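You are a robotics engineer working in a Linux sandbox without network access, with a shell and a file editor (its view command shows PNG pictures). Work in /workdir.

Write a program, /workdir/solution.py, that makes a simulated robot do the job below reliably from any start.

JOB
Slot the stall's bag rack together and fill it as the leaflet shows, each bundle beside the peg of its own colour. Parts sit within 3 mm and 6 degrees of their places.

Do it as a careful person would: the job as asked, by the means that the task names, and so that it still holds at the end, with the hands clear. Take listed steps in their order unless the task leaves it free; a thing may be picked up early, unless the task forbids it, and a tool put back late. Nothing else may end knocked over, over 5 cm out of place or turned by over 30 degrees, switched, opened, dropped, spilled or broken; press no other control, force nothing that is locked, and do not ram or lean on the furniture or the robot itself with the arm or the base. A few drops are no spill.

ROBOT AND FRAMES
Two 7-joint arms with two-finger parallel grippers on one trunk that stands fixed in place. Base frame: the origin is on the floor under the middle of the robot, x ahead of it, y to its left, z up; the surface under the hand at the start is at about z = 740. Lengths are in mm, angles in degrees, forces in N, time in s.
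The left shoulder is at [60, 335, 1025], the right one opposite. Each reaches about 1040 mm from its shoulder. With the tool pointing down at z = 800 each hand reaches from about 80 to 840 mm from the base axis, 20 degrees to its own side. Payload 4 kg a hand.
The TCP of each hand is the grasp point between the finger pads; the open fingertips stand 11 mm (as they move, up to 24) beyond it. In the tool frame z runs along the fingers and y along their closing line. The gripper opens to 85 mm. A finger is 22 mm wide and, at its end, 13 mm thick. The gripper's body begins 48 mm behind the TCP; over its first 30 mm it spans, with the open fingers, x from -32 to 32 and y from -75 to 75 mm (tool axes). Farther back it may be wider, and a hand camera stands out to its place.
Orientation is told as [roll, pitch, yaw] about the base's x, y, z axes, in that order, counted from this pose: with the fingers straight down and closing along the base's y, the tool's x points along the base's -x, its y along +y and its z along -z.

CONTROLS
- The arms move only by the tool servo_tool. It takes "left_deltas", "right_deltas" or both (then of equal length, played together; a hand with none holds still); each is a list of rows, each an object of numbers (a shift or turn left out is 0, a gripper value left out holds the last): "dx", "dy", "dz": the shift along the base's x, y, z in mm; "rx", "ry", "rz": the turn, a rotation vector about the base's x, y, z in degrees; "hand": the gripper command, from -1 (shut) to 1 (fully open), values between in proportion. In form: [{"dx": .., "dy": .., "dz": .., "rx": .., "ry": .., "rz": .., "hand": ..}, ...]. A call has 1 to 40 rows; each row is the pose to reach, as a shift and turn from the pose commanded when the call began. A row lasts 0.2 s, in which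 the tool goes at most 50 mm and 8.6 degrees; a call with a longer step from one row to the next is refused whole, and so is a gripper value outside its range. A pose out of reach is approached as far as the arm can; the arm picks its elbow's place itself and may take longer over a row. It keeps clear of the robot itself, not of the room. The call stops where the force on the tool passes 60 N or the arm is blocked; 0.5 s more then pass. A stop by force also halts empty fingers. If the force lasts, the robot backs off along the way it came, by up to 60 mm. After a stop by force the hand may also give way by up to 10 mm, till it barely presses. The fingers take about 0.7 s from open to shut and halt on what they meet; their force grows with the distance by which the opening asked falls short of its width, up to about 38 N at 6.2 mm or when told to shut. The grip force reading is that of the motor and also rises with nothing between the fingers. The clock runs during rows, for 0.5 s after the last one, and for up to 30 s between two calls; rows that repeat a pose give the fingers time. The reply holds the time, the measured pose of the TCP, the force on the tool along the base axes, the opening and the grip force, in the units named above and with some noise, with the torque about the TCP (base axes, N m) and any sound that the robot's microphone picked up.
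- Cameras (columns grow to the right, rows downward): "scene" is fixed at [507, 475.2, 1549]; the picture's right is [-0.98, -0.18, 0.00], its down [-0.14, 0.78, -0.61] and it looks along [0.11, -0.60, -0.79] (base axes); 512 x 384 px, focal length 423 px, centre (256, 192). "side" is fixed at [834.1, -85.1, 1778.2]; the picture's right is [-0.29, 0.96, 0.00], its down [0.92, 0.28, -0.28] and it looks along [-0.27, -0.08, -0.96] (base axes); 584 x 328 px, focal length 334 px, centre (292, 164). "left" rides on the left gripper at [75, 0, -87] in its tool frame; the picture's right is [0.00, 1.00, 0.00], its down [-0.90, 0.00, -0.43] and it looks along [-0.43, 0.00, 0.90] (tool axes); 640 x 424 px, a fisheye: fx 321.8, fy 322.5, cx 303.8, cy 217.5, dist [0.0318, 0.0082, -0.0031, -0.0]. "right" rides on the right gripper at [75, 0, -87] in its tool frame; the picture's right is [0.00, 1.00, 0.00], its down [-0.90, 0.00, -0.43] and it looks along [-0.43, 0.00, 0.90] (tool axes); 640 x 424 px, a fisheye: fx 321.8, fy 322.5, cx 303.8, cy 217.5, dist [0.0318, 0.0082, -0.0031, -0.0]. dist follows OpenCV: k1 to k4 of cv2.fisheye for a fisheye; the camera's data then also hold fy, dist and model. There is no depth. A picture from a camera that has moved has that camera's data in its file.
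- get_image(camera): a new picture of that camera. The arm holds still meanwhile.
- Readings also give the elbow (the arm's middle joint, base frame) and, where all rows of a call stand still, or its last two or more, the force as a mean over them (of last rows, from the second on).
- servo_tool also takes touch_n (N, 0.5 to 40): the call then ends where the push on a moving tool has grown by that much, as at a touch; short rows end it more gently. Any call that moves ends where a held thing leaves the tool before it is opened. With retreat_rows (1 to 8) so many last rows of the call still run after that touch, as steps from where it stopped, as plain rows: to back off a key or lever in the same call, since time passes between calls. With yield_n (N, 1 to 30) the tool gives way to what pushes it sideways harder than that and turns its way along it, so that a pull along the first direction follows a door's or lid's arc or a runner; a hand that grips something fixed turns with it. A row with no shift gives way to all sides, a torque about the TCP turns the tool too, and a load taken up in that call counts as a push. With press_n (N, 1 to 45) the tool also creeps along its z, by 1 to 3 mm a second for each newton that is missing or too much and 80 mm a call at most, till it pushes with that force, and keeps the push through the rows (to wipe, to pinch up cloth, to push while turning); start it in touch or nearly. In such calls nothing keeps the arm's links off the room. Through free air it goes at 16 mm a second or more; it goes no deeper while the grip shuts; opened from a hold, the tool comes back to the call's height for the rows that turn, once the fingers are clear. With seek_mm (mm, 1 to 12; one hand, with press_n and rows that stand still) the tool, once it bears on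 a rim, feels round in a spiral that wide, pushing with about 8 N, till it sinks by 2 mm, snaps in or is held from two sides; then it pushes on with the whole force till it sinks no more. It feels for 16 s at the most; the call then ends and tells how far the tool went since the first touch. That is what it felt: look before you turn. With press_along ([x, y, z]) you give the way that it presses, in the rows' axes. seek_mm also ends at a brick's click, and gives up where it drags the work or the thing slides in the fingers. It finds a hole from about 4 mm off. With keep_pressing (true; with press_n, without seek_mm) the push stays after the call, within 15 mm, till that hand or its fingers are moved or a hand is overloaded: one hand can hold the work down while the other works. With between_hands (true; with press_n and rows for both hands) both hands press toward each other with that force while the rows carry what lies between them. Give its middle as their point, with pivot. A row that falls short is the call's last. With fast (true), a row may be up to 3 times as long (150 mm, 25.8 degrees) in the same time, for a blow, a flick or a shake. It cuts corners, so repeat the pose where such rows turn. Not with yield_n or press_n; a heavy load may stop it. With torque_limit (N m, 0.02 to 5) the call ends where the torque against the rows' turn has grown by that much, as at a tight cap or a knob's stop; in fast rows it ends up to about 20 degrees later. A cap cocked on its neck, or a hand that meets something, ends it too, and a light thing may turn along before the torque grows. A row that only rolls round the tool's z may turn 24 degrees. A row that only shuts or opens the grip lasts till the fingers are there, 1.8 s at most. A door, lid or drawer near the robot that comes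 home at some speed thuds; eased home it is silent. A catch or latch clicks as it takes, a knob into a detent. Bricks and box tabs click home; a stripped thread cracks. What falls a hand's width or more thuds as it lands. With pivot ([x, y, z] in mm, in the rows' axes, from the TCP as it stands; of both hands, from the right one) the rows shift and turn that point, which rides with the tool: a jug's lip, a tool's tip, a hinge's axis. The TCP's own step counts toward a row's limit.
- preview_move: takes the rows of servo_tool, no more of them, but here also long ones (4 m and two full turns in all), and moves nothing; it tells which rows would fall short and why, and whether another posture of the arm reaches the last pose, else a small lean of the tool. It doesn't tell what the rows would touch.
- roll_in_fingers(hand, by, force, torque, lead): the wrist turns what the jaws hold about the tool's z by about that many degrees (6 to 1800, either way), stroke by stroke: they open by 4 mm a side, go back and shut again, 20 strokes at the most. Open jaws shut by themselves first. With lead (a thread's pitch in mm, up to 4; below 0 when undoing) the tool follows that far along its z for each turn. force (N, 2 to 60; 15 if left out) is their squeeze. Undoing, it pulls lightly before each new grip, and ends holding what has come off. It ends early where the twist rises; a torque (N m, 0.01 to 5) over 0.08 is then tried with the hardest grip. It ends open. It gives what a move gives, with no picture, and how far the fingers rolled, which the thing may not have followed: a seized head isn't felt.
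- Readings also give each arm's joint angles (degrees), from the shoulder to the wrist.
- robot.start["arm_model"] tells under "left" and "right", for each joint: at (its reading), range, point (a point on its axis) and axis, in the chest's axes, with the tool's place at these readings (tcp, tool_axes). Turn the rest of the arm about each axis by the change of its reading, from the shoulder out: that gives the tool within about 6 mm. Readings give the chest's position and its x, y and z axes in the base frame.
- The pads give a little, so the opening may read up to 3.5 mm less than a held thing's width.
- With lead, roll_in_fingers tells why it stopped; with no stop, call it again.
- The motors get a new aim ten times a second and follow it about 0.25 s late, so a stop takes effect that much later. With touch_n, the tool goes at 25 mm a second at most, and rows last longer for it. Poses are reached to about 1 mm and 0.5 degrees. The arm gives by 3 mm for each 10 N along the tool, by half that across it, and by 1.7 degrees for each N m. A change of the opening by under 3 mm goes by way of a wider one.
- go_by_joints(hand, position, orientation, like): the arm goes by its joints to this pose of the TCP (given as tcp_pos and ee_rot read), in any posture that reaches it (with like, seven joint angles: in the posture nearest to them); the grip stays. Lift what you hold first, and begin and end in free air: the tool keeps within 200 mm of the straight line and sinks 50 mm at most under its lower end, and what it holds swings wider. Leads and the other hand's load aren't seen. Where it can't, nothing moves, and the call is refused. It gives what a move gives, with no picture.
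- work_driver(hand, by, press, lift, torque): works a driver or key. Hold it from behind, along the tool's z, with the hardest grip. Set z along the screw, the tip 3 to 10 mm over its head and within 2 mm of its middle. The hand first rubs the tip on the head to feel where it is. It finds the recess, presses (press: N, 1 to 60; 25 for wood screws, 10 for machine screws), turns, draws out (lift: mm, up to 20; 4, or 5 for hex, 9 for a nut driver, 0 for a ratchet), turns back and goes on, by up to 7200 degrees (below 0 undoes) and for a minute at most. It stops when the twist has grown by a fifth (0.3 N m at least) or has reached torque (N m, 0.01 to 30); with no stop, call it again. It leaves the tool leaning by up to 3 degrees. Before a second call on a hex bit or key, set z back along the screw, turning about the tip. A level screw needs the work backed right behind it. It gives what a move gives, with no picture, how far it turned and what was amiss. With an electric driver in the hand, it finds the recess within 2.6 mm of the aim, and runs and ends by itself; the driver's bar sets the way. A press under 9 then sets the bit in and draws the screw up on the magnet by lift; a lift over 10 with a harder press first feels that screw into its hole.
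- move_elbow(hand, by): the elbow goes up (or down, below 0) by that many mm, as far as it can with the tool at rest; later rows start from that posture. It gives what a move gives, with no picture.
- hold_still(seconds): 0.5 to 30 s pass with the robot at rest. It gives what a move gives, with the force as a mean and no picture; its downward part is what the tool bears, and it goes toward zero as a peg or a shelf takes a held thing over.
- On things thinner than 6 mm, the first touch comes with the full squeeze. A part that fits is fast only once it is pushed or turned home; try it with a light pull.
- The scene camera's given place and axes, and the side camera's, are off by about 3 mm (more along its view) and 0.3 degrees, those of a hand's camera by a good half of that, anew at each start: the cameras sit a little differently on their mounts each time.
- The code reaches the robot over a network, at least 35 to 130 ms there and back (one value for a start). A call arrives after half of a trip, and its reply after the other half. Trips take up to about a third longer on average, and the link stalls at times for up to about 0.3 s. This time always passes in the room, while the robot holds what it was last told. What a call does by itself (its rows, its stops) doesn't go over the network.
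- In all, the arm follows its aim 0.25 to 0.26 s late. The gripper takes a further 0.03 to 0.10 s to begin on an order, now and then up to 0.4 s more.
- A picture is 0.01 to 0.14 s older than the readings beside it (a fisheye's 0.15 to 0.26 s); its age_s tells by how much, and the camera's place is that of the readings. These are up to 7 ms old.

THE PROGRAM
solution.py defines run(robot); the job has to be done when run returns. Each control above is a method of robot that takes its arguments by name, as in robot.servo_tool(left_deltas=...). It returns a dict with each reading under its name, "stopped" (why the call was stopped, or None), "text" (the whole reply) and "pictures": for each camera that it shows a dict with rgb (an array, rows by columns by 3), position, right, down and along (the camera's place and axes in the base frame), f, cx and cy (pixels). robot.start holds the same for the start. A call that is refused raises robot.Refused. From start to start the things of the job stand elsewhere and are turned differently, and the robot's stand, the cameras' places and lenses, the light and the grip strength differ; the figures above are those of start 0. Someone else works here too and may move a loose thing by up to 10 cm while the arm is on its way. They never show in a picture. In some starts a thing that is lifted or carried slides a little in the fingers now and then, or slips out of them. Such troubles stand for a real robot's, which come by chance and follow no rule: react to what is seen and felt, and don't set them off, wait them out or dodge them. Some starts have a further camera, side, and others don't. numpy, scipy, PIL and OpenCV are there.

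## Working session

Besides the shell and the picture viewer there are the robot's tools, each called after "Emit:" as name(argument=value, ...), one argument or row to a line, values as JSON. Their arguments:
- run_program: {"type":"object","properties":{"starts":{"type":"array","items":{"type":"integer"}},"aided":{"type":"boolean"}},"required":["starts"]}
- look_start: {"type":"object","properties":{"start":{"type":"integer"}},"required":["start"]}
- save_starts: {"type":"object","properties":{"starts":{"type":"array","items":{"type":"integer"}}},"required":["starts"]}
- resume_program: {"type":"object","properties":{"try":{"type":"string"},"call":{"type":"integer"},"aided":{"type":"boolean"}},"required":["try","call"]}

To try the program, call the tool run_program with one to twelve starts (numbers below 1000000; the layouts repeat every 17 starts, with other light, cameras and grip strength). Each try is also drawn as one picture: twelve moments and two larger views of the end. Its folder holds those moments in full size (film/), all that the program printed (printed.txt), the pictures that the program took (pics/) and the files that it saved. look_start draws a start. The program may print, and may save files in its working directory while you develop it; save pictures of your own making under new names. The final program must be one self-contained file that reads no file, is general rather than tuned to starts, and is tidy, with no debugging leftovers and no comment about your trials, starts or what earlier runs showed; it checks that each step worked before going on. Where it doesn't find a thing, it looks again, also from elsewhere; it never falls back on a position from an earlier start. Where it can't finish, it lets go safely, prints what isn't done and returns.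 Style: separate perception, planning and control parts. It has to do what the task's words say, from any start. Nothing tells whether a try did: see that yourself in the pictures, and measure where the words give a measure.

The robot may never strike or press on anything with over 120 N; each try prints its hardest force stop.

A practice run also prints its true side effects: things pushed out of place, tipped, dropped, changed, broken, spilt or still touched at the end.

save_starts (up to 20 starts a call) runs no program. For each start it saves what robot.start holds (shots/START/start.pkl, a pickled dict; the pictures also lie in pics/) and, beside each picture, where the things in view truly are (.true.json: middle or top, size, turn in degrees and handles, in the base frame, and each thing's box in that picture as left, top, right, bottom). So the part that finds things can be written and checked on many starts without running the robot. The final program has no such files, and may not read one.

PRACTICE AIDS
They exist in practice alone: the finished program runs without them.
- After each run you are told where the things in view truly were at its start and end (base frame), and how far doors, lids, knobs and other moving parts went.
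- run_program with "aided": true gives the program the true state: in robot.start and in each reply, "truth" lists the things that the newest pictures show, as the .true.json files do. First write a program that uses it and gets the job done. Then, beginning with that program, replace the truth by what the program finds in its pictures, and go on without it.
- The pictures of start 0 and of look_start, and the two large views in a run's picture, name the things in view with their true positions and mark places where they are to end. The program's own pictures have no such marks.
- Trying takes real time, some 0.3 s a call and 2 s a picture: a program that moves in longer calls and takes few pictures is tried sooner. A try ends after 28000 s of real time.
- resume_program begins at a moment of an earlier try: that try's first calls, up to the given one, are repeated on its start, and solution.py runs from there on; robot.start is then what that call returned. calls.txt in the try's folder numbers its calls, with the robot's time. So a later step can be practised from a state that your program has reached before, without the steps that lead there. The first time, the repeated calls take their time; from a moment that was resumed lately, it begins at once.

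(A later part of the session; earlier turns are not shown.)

```bash
cd /workdir; sed -n 268,435p src/55_plan.py
```

```text
    def tries(self, part):
        return sum(len(self.failures[part, arm]) for arm in self.arms)

    def wear(self, part, arm, poses):
        """A cost for grasps near those that have failed, so that the next try is made another way."""
        changes = [poses - move.grasp for move in self.failures[part, arm]]
        return sum(4 * np.exp(-(length(place_of(change)) / 25) ** 2 - (length(change[:, :3, 2]) / 0.4) ** 2)
                   for change in changes)

    def variants(self, part, place, picking):
        """The part's poses in the grip at a place, with their costs and drops.

        The closing fingers can tip a plate within its slot, and a bundle can be let go a little above its seat, where
        the fingers have no room to go down with it.
        """
        shape, local = part.shape, place.local
        if picking and place.frame == 'stand':
            pivot = shift(z=7 - shape.size[2] / 2)
            foot = level(*place_of(local @ pivot), yaw_of(local))
            return [(foot @ turn(X, lean) @ inv(pivot), abs(lean), 0.0) for lean in (0, -2.5, 2.5, -4.5, 4.5)]
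        drops = np.arange(9.0, 40.0, 3.0) if shape is BUNDLE and place.depth and not picking else []
        return [(local, 0.0, 0.0)] + [(local, 1 + 0.5 * drop, drop) for drop in drops]

    def options(self, part, place, arm, picking, ignored=(), grasps=None):
        """For each of some grasps, the cost of its best use at a place (or infinity), and that use."""
        grasps, frame = grasps or GRASPS[part.shape], self.scene.frames[place.frame]
        rescue = grasps.rescue
        variants = [(pose @ turned, cost, drop) for turned in grasps.symmetries
                    for pose, cost, drop in ([(place.local, 0.0, 0.0)] if rescue else self.variants(part, place, picking))]
        tools = np.array([shift(z=drop) @ frame @ local for local, _, drop in variants])[:, None] @ grasps.poses
        margins = np.minimum(arm.margin(tools), arm.margin(shift(z=place.depth + 12) @ tools))
        if rescue:
            margins = np.minimum(margins, arm.margin(tools @ shift(z=-APPROACH)))
        margins[arm.margin(arm.pulled_in(shift(z=place.depth + 60) @ tools), strict=False) < 0] = 0
        costs = (np.array([cost for _, cost, _ in variants])[:, None] + 0.08 * np.maximum(45 - margins, 0)
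                 + 0.03 * np.maximum(angle(tools[..., :3, 2], -Z) - 45, 0) + 0.01 * np.maximum(-arm.sign * tools[..., 1, 3], 0))
        flattest = 0.1 if rescue else -0.94 if part.shape is PEG and not picking else -0.3
        costs[(margins < 1) | (tools[..., 2, 2] > flattest)] = np.inf
        for pose in self.blocked if rescue else ():
            costs[(length(place_of(tools - pose)) < 15) & (length((tools - pose)[..., :3, 2]) < 0.2)
                  & (abs(tools[..., :3, 1] @ pose[:3, 1]) > 0.95)] = np.inf
        others = self.scene.obstacles([part, *ignored]).near(place_of(self.scene.pose(place)), 420)
        live = np.isfinite(costs)
        costs[live] += clearance_cost(gripper_boxes(grasps.width).gaps(tools[live], others, 10.0))
        live = np.isfinite(costs)
        itself = part.shape.boxes.at(self.scene.pose(place)) if picking and part.shape is not PEG else Boxes()
        widths = np.array(grasps.openings if picking else [grasps.width + grasps.play])
        gaps = np.array([np.minimum(gripper_boxes(width, APPROACH * rescue).gaps(tools[live], others + itself, 10.0),
                                    (width - grasps.width) / 2 if picking else 10.0) for width in widths])
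        openings = np.zeros(costs.shape)
        openings[live] = widths[gaps.argmax(0)]
        costs[live] += clearance_cost(gaps.max(0))
        best = costs.argmin(0)
        return costs.min(0), [Option(variants[v][0], openings[v, g], variants[v][2]) for g, v in enumerate(best)]

    def moves(self, part, stops, ignored=()):
        """The cheapest chain of moves that takes a part to one of the last stops, by way of the earlier ones.

        The stops are given as lists of places; the search takes in one more list at a time, from the last.
        """
        grasps = GRASPS[part.shape]

        @cache
        def at(place, arm, picking):
            return self.options(part, place, arm, picking, ignored)

        def hop(source, target):
            found = []
            for arm in self.arms:
                pick_costs, picks = at(source, arm, True)
                if np.isfinite(pick_costs).any():
                    put_costs, puts = at(target, arm, False)
                    costs = pick_costs + put_costs + grasps.costs + self.wear(part, arm, grasps.poses)
                    g = costs.argmin()
                    found.append(Move(part, arm, grasps.poses[g], grasps.width, costs[g], picks[g], target, puts[g]))
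            return cheapest(found)

        def best_chain(source, onward):
            return min(([move, *rest] for target, rest in onward if (move := hop(source, target))),
                       key=cost_of, default=None)

        if part.place.awry or not any(np.isfinite(at(part.place, arm, True)[0]).any() for arm in self.arms):
            return self.rescue(part, ignored, False)
        onward = [(place, []) for place in stops[-1]]
        for places in stops[-2::-1]:
            if (chain := best_chain(part.place, onward)) and cost_of(chain) < 45:
                return chain
            onward += [(place, chain) for place in places if (chain := best_chain(place, onward))]
        stored = part.place.frame in ('bar', 'stand') and part.place.depth > 6 and self.scene.pose(part.place)[2, 2] > 0.97
        return best_chain(part.place, onward) or self.rescue(part, ignored, stored)

    def rescues(self, part):
        """The grasps for a fallen part; those with no width leave it unknown how the part is then held."""
        scene = self.scene
        return RESCUES[part.shape] + (snatches(scene.pose(part.place), scene.frames['rack']) if part.shape is PEG else [])

    def rescue(self, part, ignored, stored):
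        """A chain that takes a part up by any grasp from which there is a way on, or else snatches it.

        For a part that is well stored already, only a way to its seat is of any use.
        """
        found = []
        for grasps, arm in itertools.product(self.rescues(part), self.arms):
            costs, picks = self.options(part, part.place, arm, True, ignored, grasps)
            costs += grasps.costs + self.wear(part, arm, grasps.poses)
            costs += [100 if not grasps.width else 0 if usual(pose) else 6 for pose in grasps.poses]
            found += [Move(part, arm, grasps.poses[g], grasps.width, costs[g], picks[g])
                      for g in np.flatnonzero(np.isfinite(costs))]
        (seats, stops), best = self.destinations(part) if found else ([], []), None
        for move in sorted((move for move in found if move.width), key=lambda move: move.cost)[:60]:
            if best and best[1].cost < 60 and move.cost > best[0].cost + 3:
                break
            if onward := self.onward(part, move.arm, move.grasp, move.width, places=(seats, [] if stored else stops)):
                to_rack = not onward.target or onward.target.frame == 'rack'
                onward.cost += 50 * (part.shape not in (BUNDLE, PEG) and part in self.scene.due() and not to_rack)
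                best = min(best, [move, onward], key=cost_of)
        snatch = cheapest(move for move in found if not move.width and not stored)
        return best or (snatch and [snatch])

    def slides(self, part):
        """The free ways along which a part could be slid, each with the more cost the less it opens the part up."""
        scene, pose = self.scene, self.scene.pose(part.place)
        body, others = part.shape.boxes.at(pose), scene.obstacles([part]).near(place_of(pose), 450)
        tools = [(gripper_boxes(grasps.openings[0]), (pose @ grasps.poses)[(pose @ grasps.poses)[:, 2, 2] < -0.5])
                 for grasps in self.rescues(part)]
        stride = sum(len(poses) for _, poses in tools) // 150 + 1
        lengthwise = yaw_of(pose @ turn(Y, 90 * (part.shape in (PEG, POST))))
        runs = np.arange(0.0, 50 + 0.8 * part.shape.size.max(), 5.0)
        found = []
        for heading in range(0, 360, 15):
            moves = np.array([shift(*apply(turn(Z, lengthwise + heading), run * X)) for run in runs])
            gaps = body.gaps(moves, others, 2.0)
            free = (gaps > min(gaps[0], 0) - 3) & (scene.room_at(place_of(moves @ pose)) > 25)
            ways = []
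            for move in moves[np.minimum.accumulate(free) & (runs > 15)][::-3]:
                count = sum(np.sum(hand.gaps(move @ poses[::stride], others, 3.0) > 2) for hand, poses in tools if len(poses))
                ways.append((40 / (count + 1) + length(place_of(move)) / 25 + 3 * (heading % 180 > 0), place_of(move)))
            found += sorted(ways, key=lambda way: way[0])[:2]
        return sorted(found, key=lambda way: way[0])

    def shove(self, part):
        """A chain of one move, in which the shut fingers slide a fallen part out of a corner."""
        scene, pose = self.scene, self.scene.pose(part.place)
        if not (part.place.awry or part.shape is PEG and (part.place.frame == 'table' or pose[2, 2] < 0.9)):
            return None
        others, hand, found = scene.obstacles([part]).near(place_of(pose), 450), gripper_boxes(0, APPROACH), []
        for (cost, slide), drag in itertools.product(self.slides(part), (False, True)):
            if found and cost + 14 * drag > cheapest(found).cost:
                continue
            starts, run = nudges(part.shape, pose, unit(slide), others, drag), slide + RUN_UP * unit(slide) * (not drag)
            paths = np.array([shift(*share * run) for share in np.linspace(0, 1, int(length(run) / 12) + 2)])[:, None] @ starts
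            gaps = hand.gaps(paths.reshape(-1, 4, 4), others, 10.0).reshape(paths.shape[:2]).min(0)
            aside = length(np.cross(apply(starts, [finger_reach(0) * Z])[:, 0] - place_of(pose), unit(slide)))
            for arm in self.arms if len(starts) else ():
                costs = (cost + 14 * drag + aside / 8 + clearance_cost(gaps) / 2 + angle(starts[:, :3, 2], -Z) / 15
                         + 2 * self.wear(part, arm, inv(pose) @ starts))
                costs[arm.margin(paths).min(0) < 1] = np.inf
                if np.isfinite(costs.min()):
                    found.append(Move(part, arm, inv(pose) @ starts[costs.argmin()], 0.0, costs.min(), slide=run, drag=drag))
        return [cheapest(found)] if found else None

    def destinations(self, part):
        """The seats and the stops that a held part may be taken to, as lists of places, best first."""
        return [[seat] for seat in self.seats(part) if part in self.scene.due()], self.stops_for(part)[::-1]

    def onward(self, part, arm, grasp, width, regrip=False, places=None):
        """Where a held part can go: to its seat, to a stop, or to either of them by way of the other hand."""
        held = GRASPS[part.shape].only(grasp, width)
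```

```bash
cd /workdir; cat src/37_fallen.py src/40_scene.py; cat dev/r4.py dev/pg.py dev/jb.py dev/fake.py
```

```text
class FreshEdges:
    """The edges in a picture that the known things neither explain nor hide."""

    def __init__(self, shot, known):
        self.shot = copy.copy(shot)
        self.shot.tensor = 1.5 * cv2.GaussianBlur(shot.tensor, (0, 0), 0.9)
        rows, columns = shot.rgb.shape[:2]
        pixels = np.stack(np.meshgrid(np.arange(1, columns, 3), np.arange(1, rows, 3)), -1)
        depth = np.minimum([known.boxes.entries(shot.eye, shot.eye + shot.rays(row)) for row in pixels], 2000)
        self.depth = cv2.resize(np.float32(depth) + 3, (columns, rows), interpolation=cv2.INTER_NEAREST)
        explained = np.uint8(shot.masked)
        lines = edges_in_sight(known, np.eye(4), shot, Boxes())
        strokes = shot.project(lines[:, None, :3] + np.array([[-7], [7]]) * lines[:, None, 3:])[0]
        cv2.polylines(explained, np.round(strokes).astype(np.int32), False, 1, 2)
        self.depth[explained > 0] = 0

    def open(self, points):
        pixels, inside = self.shot.project(points)
        return inside & (length(points - self.shot.eye) < sample(self.depth, pixels))

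    def evidence(self, points, directions):
        """How far the picture speaks for (above 0) or against (below 0) edges through points."""
        pixels, normals, _ = self.shot.edge_normals(points, directions)
        return (self.shot.edge_strength(pixels, normals) - 0.35) * self.open(points)

    def segments(self, plan, colour):
        """The straight edges that border on a paint, as pairs of points on a plan."""
        pixels, inside = self.shot.project(plan.points)
        tones = sample(self.shot.tones, pixels) * inside[..., None]
        layers = (150 + 70 * tones[..., 2], 128 + 130 * (tones[..., 0] - tones[..., 1]))
        found = [cv2.createLineSegmentDetector().detect(np.uint8(np.clip(layer, 0, 255)))[0] for layer in layers]
        ends = np.concatenate([np.zeros((0, 1, 4))] + [ends for ends in found if ends is not None]).reshape(-1, 2, 2)
        ends = plan.points[0, 0] + np.pad(ends * plan.cell, ((0, 0), (0, 0), (0, 1)))
        ends = ends[length(ends[:, 1] - ends[:, 0]) > 35]
        points = np.linspace(ends[:, 0], ends[:, 1], 9, axis=1)
        across = 2.5 * np.cross(Z, unit(ends[:, 1] - ends[:, 0]))[:, None]
        paint = np.maximum(self.shot.paint(colour), paint_in(self.shot.tones, colour, faint=True))
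        painted = np.max([sample(paint, self.shot.project(points + side)[0]).mean(1) for side in (-across, across)], 0)
        pixels, inside = self.shot.project(points)
        return ends[(painted > 0.3) & ((inside & (sample(self.depth, pixels) > 1)).mean(1) > 0.6)]


def lines_in_space(views, colour, longest, count=18):
    """The clearest straight edges that the pictures agree on, as pairs of end points."""
    plan = Plan(WORKSPACE, TABLE + 50, 1.2)
    found = [view.segments(plan, colour) for view in views]
    seen_by = np.repeat(np.arange(len(views)), [len(segments) for segments in found])
    eyes = np.array([view.shot.eye for view in views])[seen_by]
    rays = np.concatenate(found) - eyes[:, None]
    normals = unit(np.cross(rays[:, 0], rays[:, 1]))
    facing = rays @ normals.T
    reach = (np.sum(eyes * normals, 1) - eyes @ normals.T)[:, None] / np.where(facing == 0, 1e-9, facing)
    on_table = (abs(eyes[:, 2, None, None] + reach * rays[..., 2:] - TABLE - 100) < 103).all(1)
    i, j = np.nonzero(on_table & on_table.T & (seen_by[:, None] < seen_by) & (abs(normals @ normals.T) < 0.98))
    ends = np.hstack([eyes[a, None] + reach[a, :, b, None] * rays[a] for a, b in ((i, j), (j, i))])
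    along = np.sum(ends * unit(np.cross(normals[i], normals[j]))[:, None], -1)
    shared = np.ptp(along[:, :2], axis=1) + np.ptp(along[:, 2:], axis=1) - np.ptp(along, axis=1)
    good = (shared > 25) & (np.ptp(along, axis=1) < longest + 10)
    i, j, lines = i[good], j[good], np.take_along_axis(ends, along.argsort(1)[:, [0, 3], None], 1)[good]
    spans = lines[:, 1] - lines[:, 0]
    points = np.linspace(lines[:, 0], lines[:, 1], 10, axis=1)[:, 1:-1]
    scores = sum(view.evidence(points, unit(spans)[:, None]).sum(1) for view in views) * np.sqrt(length(spans))
    best = []
    while len(best) < count and scores.max(initial=0) > 0:
        best.append(lines[scores.argmax()])
        planes = unit(np.cross(best[-1][0] - eyes, best[-1][1] - eyes))
        used = (abs(np.sum(rays * planes[:, None], -1)) < 2.0).all(1)
        scores[used[i] | used[j]] = 0
    return np.reshape(best, (-1, 2, 3))


def box_evidence(views, halves, lines, poses):
    """The evidence for a box's edges at each of many poses."""
    points, directions = apply(poses, lines[:, :3]), lines[:, 3:] @ poses[:, :3, :3].transpose(0, 2, 1)
    faces = np.sign(lines[:, :3]) * (abs(lines[:, :3]) > halves - 0.01)
    total = np.zeros(len(poses))
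    for view in views:
        if view.shot.project(points[0])[1].any():
            eyes = np.einsum('ni,nij->nj', view.shot.eye - place_of(poses), poses[:, :3, :3])
            total += (view.evidence(points, directions) * (eyes[:, None] * faces > halves).any(-1)).sum(1)
    return np.where(place_of(poses)[:, 2] - abs(poses[:, 2, :3]) @ halves > TABLE - 4, total, -np.inf)


def boxes_on_line(views, halves, a, b, others):
    """The likeliest poses of a box (longest along x) that has a long edge on a line, each with its evidence.

    Its roll about the line is told by its other long edges, and by any other lines that then lie in its broad faces.
    """
    span = min(length(b - a) / 2, halves[0])
    frame = shift(*(a + b) / 2) @ turn(swing(X, b - a))
    rolls = np.array([turn(X, degrees) for degrees in np.arange(0, 360, 70 / halves[1:].max())])
    corners = [(y * halves[1], z * halves[2]) for y in (-1, 1) for z in (-1, 1)]
    rails = np.vstack([segment((-span, y, z), (span, y, z), span / 3) for y, z in corners])
    whole = prism(notched(2 * halves[0], 2 * halves[2]), 2 * halves[1], 10.0)
    slides = np.array([shift(x) for x in np.arange(span - halves[0] - 6, halves[0] - span + 6, 2.0)])
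    found = []
    for corner in corners[:2]:
        poses = frame @ rolls @ shift(0, *corner)
        ends = abs(apply(inv(poses), others.reshape(-1, 3))).reshape(len(poses), -1, 2, 3)
        in_face = (abs(ends[..., 1] - halves[1]) < 2.5) & (ends < halves * (2, 1, 1) + 4).all(-1)
        scores = box_evidence(views, halves, rails, poses) + 15 * in_face.all(2).sum(1)
        peaks = np.flatnonzero((scores == ndimage.maximum_filter1d(scores, 9, mode='wrap')) & np.isfinite(scores))
        for pose in poses[peaks[np.argsort(-scores[peaks])[:3]]]:
            scores_along = box_evidence(views, halves, whole, pose @ slides)
            found.append((scores_along.max(), pose @ slides[scores_along.argmax()]))
    return found


def ways_round(shape, pose, shots, blockers):
    """Fits of a part that about fills the box at a pose, one for each way round."""
    spans = np.where(np.r_[shape.size, 0, 0, 0] > 40, 6.0, 0.0)
    return [fit(shape, sweep(shape, pose @ flip, shots, spans, np.full(6, 1.5), blockers), shots, np.full(6, 3.0), blockers)
            for flip in shape.flips]


def slot_evidence(shape, pose, shots, blockers):
    """How far the pictures speak for those of a part's edges that tell which way round it is."""
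    total = 0.0
    for shot in shots:
        lines = edges_in_sight(shape, pose, shot, blockers)
        lines = lines[(abs(lines[:, :3]) > shape.size / 2 - 0.01).sum(1) < 2]
        if len(lines):
            pixels, normals, _ = shot.edge_normals(apply(pose, lines[:, :3]), lines[:, 3:] @ pose[:3, :3].T)
            total += np.sum(shot.nearest_edges(pixels, normals, 1.5)[1] - 0.3)
    return total


def way_round(shape, pose, shots, blockers, trust):
    """The flip of a part's pose that its slots speak for; leaving the pose as it is has a head start."""
    scores = [slot_evidence(shape, pose @ flip, shots, blockers) for flip in shape.flips]
    print('   way round', np.round(scores, 1))  # DBG
    scores[0] += trust
    return shape.flips[np.argmax(scores)]


def find_in_any_pose(shape, colour, shots, known):
    """A plate, post or bundle however it lies, from the edges that the known things leave unexplained."""
    def merit(match):
        lines = [edges_in_sight(shape, match.pose, view.shot, Boxes()) for view in views]
        return match.support ** 2 * sum(view.evidence(apply(match.pose, seen[:, :3]), seen[:, 3:] @ match.pose[:3, :3].T).sum()
                                        for view, seen in zip(views, lines) if len(seen))

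    def fits_in(pose):
        return known.boxes.grown(-1.5).distances(apply(pose, core) + Z).min() > 0

    views = [FreshEdges(shot, known) for shot in shots]
    lengthwise = turn(Y, 90) if shape is POST else np.eye(4)
    halves = abs(lengthwise[:3, :3]) @ shape.size / 2
    lines = lines_in_space(views, colour, shape.size.max())
    found = [entry for a, b in lines for entry in boxes_on_line(views, halves, a, b, lines)]
    core = np.array([(x, 0, 0) for x in (-halves[0] / 3, 0, halves[0] / 3)])
    poses = []
    for evidence, pose in sorted(found, key=lambda entry: -entry[0]):
        if len(poses) < 4 and evidence > 0 and all(distance(pose, other) > 6 for other in poses) and fits_in(pose):
            poses.append(pose)
    matches = [match for pose in poses for match in ways_round(shape, pose @ lengthwise, shots, known.boxes)
               if fits_in(match.pose @ inv(lengthwise))]
    print('   fallen', *sorted([(round(merit(m)), round(m.support, 2), place_of(m.pose).round().astype(int).tolist(), round(angle(m.pose[:3, 2], Z))) for m in matches])[::-1][:4])  # DBG
    match = max(matches, key=lambda match: merit(match) * (1 + 0.05 * match.pose[2, 2]), default=None)
    return match if match and merit(match) > 15 else None


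# ======================================================================================================
# What is known about the table
# ======================================================================================================

@dataclass(eq=False)
class Place:
    """A place for a part, in one of the scene's frames."""
    frame: str
    local: np.ndarray
    depth: float = 0.0                # how far the part sinks in between other things
    awry: bool = False                # the part has fallen there, and does not stand as such parts do


@dataclass(eq=False)
class Part:
    shape: Shape
    colour: str
    place: Place = None               # None while it is held or lost
    seat: Place = None                # the seat in the rack that it fills
    held: bool = False
    last: np.ndarray = None           # its pose when it was lost

    def __str__(self):
        return f'{self.colour} {self.shape.name}' if self.shape in (PEG, BUNDLE) else self.shape.name


def seats_for(part):
    """The seats in the rack that a part may fill."""
    def seat(x, y, foot, depth):
        middle = -PEG.TIP if part.shape is PEG else part.shape.size[2] / 2
        return Place('rack', level(x, y, foot + middle, 90 * (part.shape is SIDE)), depth)

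    if part.shape is SIDE:
        return [seat(x, 0, -SOCKET_DEPTH, SOCKET_DEPTH) for x in (GROOVE_X, -GROOVE_X)]
    if part.shape is WALL:
        return [seat(0, y, 0, SIDE.size[2] - SOCKET_DEPTH) for y in WALL_Y]
    if part.shape is POST:
        return [seat(x, POST_Y, -SOCKET_DEPTH, SOCKET_DEPTH) for x in (-POST_X, POST_X)]
    if part.shape is SIGN:
        depth = POST_SLOT + SIGN_NOTCH
        return [seat(0, POST_Y, POST.size[2] - SOCKET_DEPTH - depth, depth)]
    y = BAY_Y[COLOURS.index(part.colour)]
    return [seat(PEG_X, y, -SOCKET_DEPTH, SOCKET_DEPTH) if part.shape is PEG else seat(0, y, 0, WALL.size[2])]


class Scene:
    FIXTURES = {'rack': BASE, 'bar': BAR, 'stand': STAND, 'leaflet': LEAFLET}

    def __init__(self):
        self.frames = {'table': np.eye(4)}
        self.parts = ([Part(SIDE, 'teal') for _ in range(2)] + [Part(WALL, 'wood') for _ in WALL_Y]
                      + [Part(PEG, colour) for colour in COLOURS] + [Part(POST, 'wood') for _ in range(2)]
                      + [Part(SIGN, 'orange')] + [Part(BUNDLE, colour) for colour in COLOURS])
        self.table = np.zeros((0, 3)), np.zeros(0)

    def all(self, shape):
        return [part for part in self.parts if part.shape is shape]

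    def missing(self, shape):
        return [part for part in self.all(shape) if not part.place and not part.held]

    def due(self):
        """The parts that the leaflet's present step still asks for."""
        waiting = [part for part in self.parts if not part.seat]
        return [part for part in waiting if part.shape is waiting[0].shape]

    def middle(self):
        """The middle of the base, or of the workspace as long as the base has not been found."""
        if 'rack' not in self.frames:
            return shift(*np.reshape(WORKSPACE, (2, 2)).mean(1), TABLE)
        return BASE.boxes.at(self.frames['rack']).poses[0]

    def on_rack(self, part):
        x, y, _ = apply(inv(self.frames['rack']), place_of(self.pose(part.place))) if part.place else (np.inf,) * 3
        return BASE_OUTLINE[0] < x < BASE_OUTLINE[1] and BASE_OUTLINE[2] < y < BASE_OUTLINE[3]

    def plates(self):
        return [part for part in self.parts if part.shape in (SIDE, WALL, SIGN)]

    def pose(self, place):
        return self.frames[place.frame] @ place.local

    def place_at(self, part, pose):
        """A part's pose as a place: in the frame of the fixture in which it stands, if there is one."""
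        shape = part.shape
        lifted = np.array([shift(z=z) @ pose for z in np.arange(0, 3.1, 0.5)])
        pose = lifted[np.argmax(shape.boxes.gaps(lifted, self.floors()) > -0.3)]
        body, lean = shape.boxes.at(pose), angle(pose[:3, 2], Z)
        bottom = body.heights()[0].min()
        beside = [box.heights()[1][0] for box in self.boxes([part, 'leaflet']).each()
                  if body.gaps(np.eye(4)[None], box)[0] < 5]
        depth = float(np.clip(max(beside, default=0) - bottom, 0, 70))
        upright = shape is PEG or lean < (4 if shape in (POST, BUNDLE) else 12)
        foot = apply(pose, [(0, 0, shape.boxes.heights()[0].min())])
        for name in {PEG: ('rack', 'bar'), POST: ('rack', 'bar'), BUNDLE: ('rack',)}.get(shape, ('stand',)):
            if upright and name in self.frames:
                gap = self.FIXTURES[name].boxes.at(self.frames[name]).distances(foot).min()
                if gap < 3 and (depth > 6 or shape in (PEG, BUNDLE)):
                    return Place(name, inv(self.frames[name]) @ pose, depth)
        standing = shape is PEG or (shape in (POST, BUNDLE) and upright and bottom < TABLE + 4)
        return Place('table', pose, depth, awry=not standing)

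    def lose(self, part, pose=None):
        part.last = self.pose(part.place) if pose is None else pose
        part.place, part.seat, part.held = None, None, False

    def stored(self, name):
        return [part for part in self.parts if part.place and part.place.frame == name]

    def forget(self, name):
        for part in self.stored(name):
            part.place = None
        del self.frames[name]

    def fast(self, name):
        """The parts that stand in a fixture without play."""
        return [part for part in self.stored(name) if part.shape in (SIDE, WALL, POST) and (part.seat or name == 'bar')]

    def model(self, name):
        """A fixture together with the parts that stand fast in it, as one shape."""
        return assembly([(self.FIXTURES[name], np.eye(4))] + [(part.shape, part.place.local) for part in self.fast(name)])

    def things(self, without=()):
        """The shapes and poses of everything on the table but some parts, or fixtures given by name."""
        return ([(shape, self.frames[name]) for name, shape in self.FIXTURES.items()
                 if name in self.frames and name not in without]
                + [(part.shape, self.pose(part.place)) for part in self.parts if part.place and part not in without])

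    def boxes(self, without=()):
        return sum((shape.boxes.at(pose) for shape, pose in self.things(without)), Boxes())

    def room_at(self, spots):
        """How far spots lie from the table's edge and from anything unknown."""
        points, room = self.table
        cells = np.clip(np.round((spots - points[0])[..., :2] / 5), 0, (points[-1] - points[0])[:2] / 5).astype(int)
        return room.reshape(-1, int(np.ptp(points[:, 0]) / 5) + 1)[cells[..., 1], cells[..., 0]]

    def floors(self):
        return Boxes.spanning((0, 1500, -1500, 1500, TABLE - 100, TABLE)) + self.boxes([*self.parts, 'leaflet'])

    def obstacles(self, without=()):
        """What a hand has to keep clear of; it may come very near to the surfaces that parts rest on."""
        return self.floors().at(shift(z=-1.5)) + self.boxes([*without, 'rack', 'bar', 'stand'])

    def lookalikes(self, peg):
        """The things that show a peg's colour too."""
        others = [part for part in self.parts if part is peg or part.colour != peg.colour]
        return self.boxes([*others, 'rack', 'bar', 'stand']).grown(2.5)

    def vacant(self, places, part=None):
        """Those of some places that are empty, but for a part that lies awry there."""
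        taken = self.boxes([*self.FIXTURES, *([part] if part and part.place and part.place.awry else [])])
        return [place for place in places
                if place.frame in self.frames and taken.distances(place_of(self.pose(place))[None]).min(initial=99) > 5]

    def open_seats(self, part):
        taken = [other.seat.local for other in self.parts if other.seat and other is not part]
        return [seat for seat in seats_for(part) if all(distance(seat.local, local) > 1 for local in taken)]
from fake import *
def layscene(s):
    L=pickle.load(open(f'lay{s}.pkl','rb')); sc=Scene()
    sc.frames.update(rack=L['rack'],bar=L['bar'],leaflet=L['leaf'])
    P=np.array([place_of(p) for n,p in L['PL']]); sc.frames['stand']=level((P[:,0].max()+P[:,0].min())/2,np.median(P[:,1]),740,90)
    for n,shp in {'side':SIDE,'wall':WALL,'sign':SIGN}.items():
        for part,p in zip(sc.all(shp),[p for k,p in L['PL'] if k==n]): part.place=sc.place_at(part,p)
    for part,p in zip(sc.all(POST),L['posts']): part.place=sc.place_at(part,p)
    for part in sc.all(PEG): part.place=sc.place_at(part,L['pegs'][part.colour])
    for part in sc.all(BUNDLE): part.place=sc.place_at(part,L['B'][part.colour])
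    sc.table=L['table']; return sc
if __name__=='__main__':
  for s in eval(sys.argv[1]):
    sc=layscene(s); job,rb=fakejob(sc); t0=time.time(); aw=[str(p) for p in sc.parts if p.place.awry]
    ok,out=play(job,rb,lambda:not sc.due(),45)
    print(s,ok,len(out),'t',round(rb.t),'cpu',round(time.time()-t0),aw); 
    for o in out:
        if 'rack' not in o and '> bar' not in o: print('     ',o[:140])
from sc import *
from fake import *
C=[('018_start60',449,'orange peg'),('018_start60',486,'orange peg'),('018_start68',760,'red peg'),('018_start73',521,'purple peg'),('018_start73',592,'red peg'),('018_start78',635,'red peg'),('018_start78',673,'red peg'),('018_start80',782,'green peg')]
for k in eval(sys.argv[1]):
    run,i,name=C[k]; sc,arms=scn(run,i); p=part(sc,name); job,rb=fakejob(sc); t0=time.time(); print(k,place_of(sc.pose(p.place)).round(),sc.pose(p.place)[:3,2].round(1))
    try: ok,out=play(job,rb,lambda:p.seat or not p.place and not p.held,most=6)
    except Exception: traceback.print_exc(); continue
    print('  ',p,ok,'t',round(rb.t),'cpu',round(time.time()-t0)); print('\n'.join('    '+o[:150] for o in out))
from rp import *
class Still:
    class Refused(Exception): pass
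    def __init__(s,start): s.start=start
def jobat(run,i):
    """job with hands as read at call i and the scene of the last event before it"""
    evs=[e for e in events(run) if e.i<=i]; log=evs[0].log
    job=Job(Still(log[0][2])); sc=evs[-1].scene('after') if 'after' in evs[-1].e else evs[-1].scene()
    job.scene=sc; job.observer=Observer(sc); job.planner=Planner(sc,[job.left.arm,job.right.arm])
    k=max(j for j in range(i+1) if log[j][0]!='get_image')
    for h in job.hands: h.readings=log[k][2]; h.pose=h.measured()
    try: sc.table=pickle.load(open(f'lay{int(run.split("start")[1])%17}.pkl','rb'))['table']
    except Exception: pass
    for e in evs[::-1]:
        if e.name in('examine','in_hand') and sc.parts[e.e['args'][0][1]].held:
            tool,grip=e.e['args'][1][1],e.e['args'][2][1]; p=sc.parts[e.e['args'][0][1]]
            h=min([h for h in job.hands if h.width<75] or job.hands,key=lambda h:distance(h.pose,tool)); h.part,h.grip,h.span=p,grip,h.width; break
    return job,log
def why(job,hand,goal,opening=None):
    arm,start,other=hand.arm,hand.pose,hand.other; body=hand.body(opening); obstacles=job.scene.obstacles(); oa=other.boxes()+other.load().at(other.pose)
    ends=np.array([start,goal]); ce,apart=body.gaps(ends,obstacles),min(40.0,arm.gaps(ends[:1],body,oa)[0]-5); reach=length(body.corners()[:,:2]).max()
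    print('clear ends',ce,'apart',apart,'goal gap',arm.gaps(ends[1:],body,oa),'margins',arm.margin(ends),'spin',hand.spin)
    for height in np.arange(min(start[2,3],goal[2,3]),1140,45.0):
        a,b=(shift(z=max(height-e[2,3],0))@e for e in ends); across=arm.between(a,b,np.linspace(0,1,41),hand.spin)
        path=np.concatenate([arm.pulled_in(l) for l in (line(start,a,8),across,line(b,goal,8))]); needed=np.full(len(path),24.0)
        for e,c in zip(ends,ce): needed=np.minimum(needed,c-1+0.4*(length(place_of(path-e)[:,:2])+reach*length(path[:,:3,0]-e[:3,0])))
        s=body.gaps(path,obstacles)-needed; m=arm.margin(path[8:-8],strict=False); g=arm.gaps(path,body,oa)
        print(round(height),'slack %.0f@%d margin %.0f@%d gap %.0f@%d'%(s.min(),s.argmin(),m.min(),m.argmin()+8,g.min(),g.argmin()))
from r1 import *
from scipy.spatial.transform import Rotation as R
import builtins, traceback
class Fake:
    class Refused(Exception): pass
    def __init__(s):
        am=eval(open('arm_model0.txt').read()); s.arms={k:Arm(k,am[k],np.array([0,0,1025.])) for k in('left','right')}
        s.pose={k:a.parked() for k,a in s.arms.items()}; s.w={'left':85.,'right':85.}; s.t=0; s.grab={'left':0,'right':0}; s.spin={k:float(a.posture(s.pose[k])[2]) for k,a in s.arms.items()}
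        s.start=s.rep(); s.start['arm_model']=am; s.start['chest position']=[0,0,1025.]; s.minm=99
    def rep(s):
        r=dict(t=round(s.t,1),stopped=None,pictures={})
        for k,a in s.arms.items():
            p=s.pose[k]; r[k+'_tcp_pos']=place_of(p).tolist(); r[k+'_ee_rot']=R.from_matrix((p@DOWN)[:3,:3]).as_euler('xyz',degrees=True).tolist(); r[k+'_width']=s.w[k]; r[k+'_wrist_force']=[0,0,0]
            w,b,sp,f=a.posture(p); r[k+'_elbow']=(w-f).tolist(); r[k+'_joint angles']=[0,20,0,90,0,b,-a.sign*s.spin[k]]
        return r
    def servo_tool(s,left_deltas=None,right_deltas=None,**o):
        for k,rows in (('left',left_deltas),('right',right_deltas)):
            if not rows: continue
            assert 1<=len(rows)<=40; p0=s.pose[k]; last=p0; a=s.arms[k]
            for r in rows:
                p=turn([r.get('rx',0),r.get('ry',0),r.get('rz',0)])@p0; p[:3,3]=place_of(p0)+[r.get('dx',0),r.get('dy',0),r.get('dz',0)]
                assert distance(p,last)<=50.01 and turned_between(np.array([p,last]))[0]<=8.61,'long row'
                last=p; s.spin[k]+=wrap(float(a.posture(p)[2])-s.spin[k]); s.minm=min(s.minm,a.margin(p,strict=False),170-abs(s.spin[k]))
                if 'hand' in r: s.w[k]=max((r['hand']+1)*42.5,s.grab[k] if r['hand']<-.99 else 0)
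            s.pose[k]=last
        s.t+=0.5+0.2*len(left_deltas or right_deltas); return s.rep()
def _gbj(s,hand,position,orientation,like):
    p=np.eye(4); p[:3,:3]=R.from_euler('xyz',orientation,degrees=True).as_matrix(); p=p@DOWN; p[:3,3]=position; s.pose[hand]=p; s.spin[hand]=float(s.arms[hand].posture(p)[2]); builtins.print('      (by joints)'); return s.rep()
Fake.go_by_joints=_gbj
def fakejob(sc):
    rb=Fake(); job=Job(rb); job.scene=sc; job.observer=Observer(sc); job.planner=Planner(sc,[job.left.arm,job.right.arm]); ob=job.observer
    Hand.look=lambda self:None
    ob.confirm=lambda *a:True; ob.in_hand=lambda p,t,g,s:g; ob.register=lambda n,s,h:s
    ob.examine=lambda p,t,g,s: g@turn(X,180) if p.shape is BUNDLE and g[2,2]>0 else g
    def cp(part,place,shots,**k):
        part.place=place; part.seat=place if any(distance(sc.pose(s),sc.pose(place))<1 for s in seats_for(part)) else None; return True
    ob.check_place=cp
    def lower(hand,goal,target,option): return hand.glide(shift(z=option.drop)@goal)
    job.lower=lower
    job.sound=lambda hand,goal,g: hand.glide(goal)
    return job,rb
def play(job,rb,until,most=8,verbose=True):
    sol.print=lambda *a:None; out=[]; M=[]; sc=job.scene; fails=0
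    for _ in range(most):
        if until(): return True,out
        def make(m):
            out.append(md(sc,m)); M.append(m); rb.grab[m.arm.side]=m.width or 19*(m.slide is None); Job.make(job,m)
        job.make=make; rb.minm=99
        try: job.step([])
        except Setback as e:
            out.append('  SETBACK '+str(e))
            if 'no way was' in str(e): break
            for p in sc.parts:
                if p.shape is PEG and not p.place and not p.held and p.last is not None:
                    a=p.last[:3,2]; P=level(*p.last[:2,3],749.5,np.degrees(np.arctan2(a[1],a[0])))@turn(Y,90)
                    if 'slid' in str(e): P=shift(*-14*unit(M[-1].slide)*(not M[-1].drag))@P
                    p.place=sc.place_at(p,P)
        if rb.minm<0: out.append('  MARGIN %.0f'%rb.minm)
    return until(),out
if __name__=='__main__':
  for n in eval(sys.argv[1]):
    try: sc,arms=fallscene(n)
    except FileNotFoundError: continue
    for p in sc.parts:
        if not p.place: p.place=p.seat=Place('table',shift(2000,2000+200*sc.parts.index(p),800))
    aw=[p for p in sc.parts if p.place.awry]; job,rb=fakejob(sc); t0=time.time()
    ok,out=play(job,rb,lambda:all(p.seat or (p.place and not p.place.awry and p not in sc.due()) for p in aw))
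    print(n,ok,'t',round(rb.t),'cpu',round(time.time()-t0)); print('\n'.join('    '+o[:150] for o in out))
```

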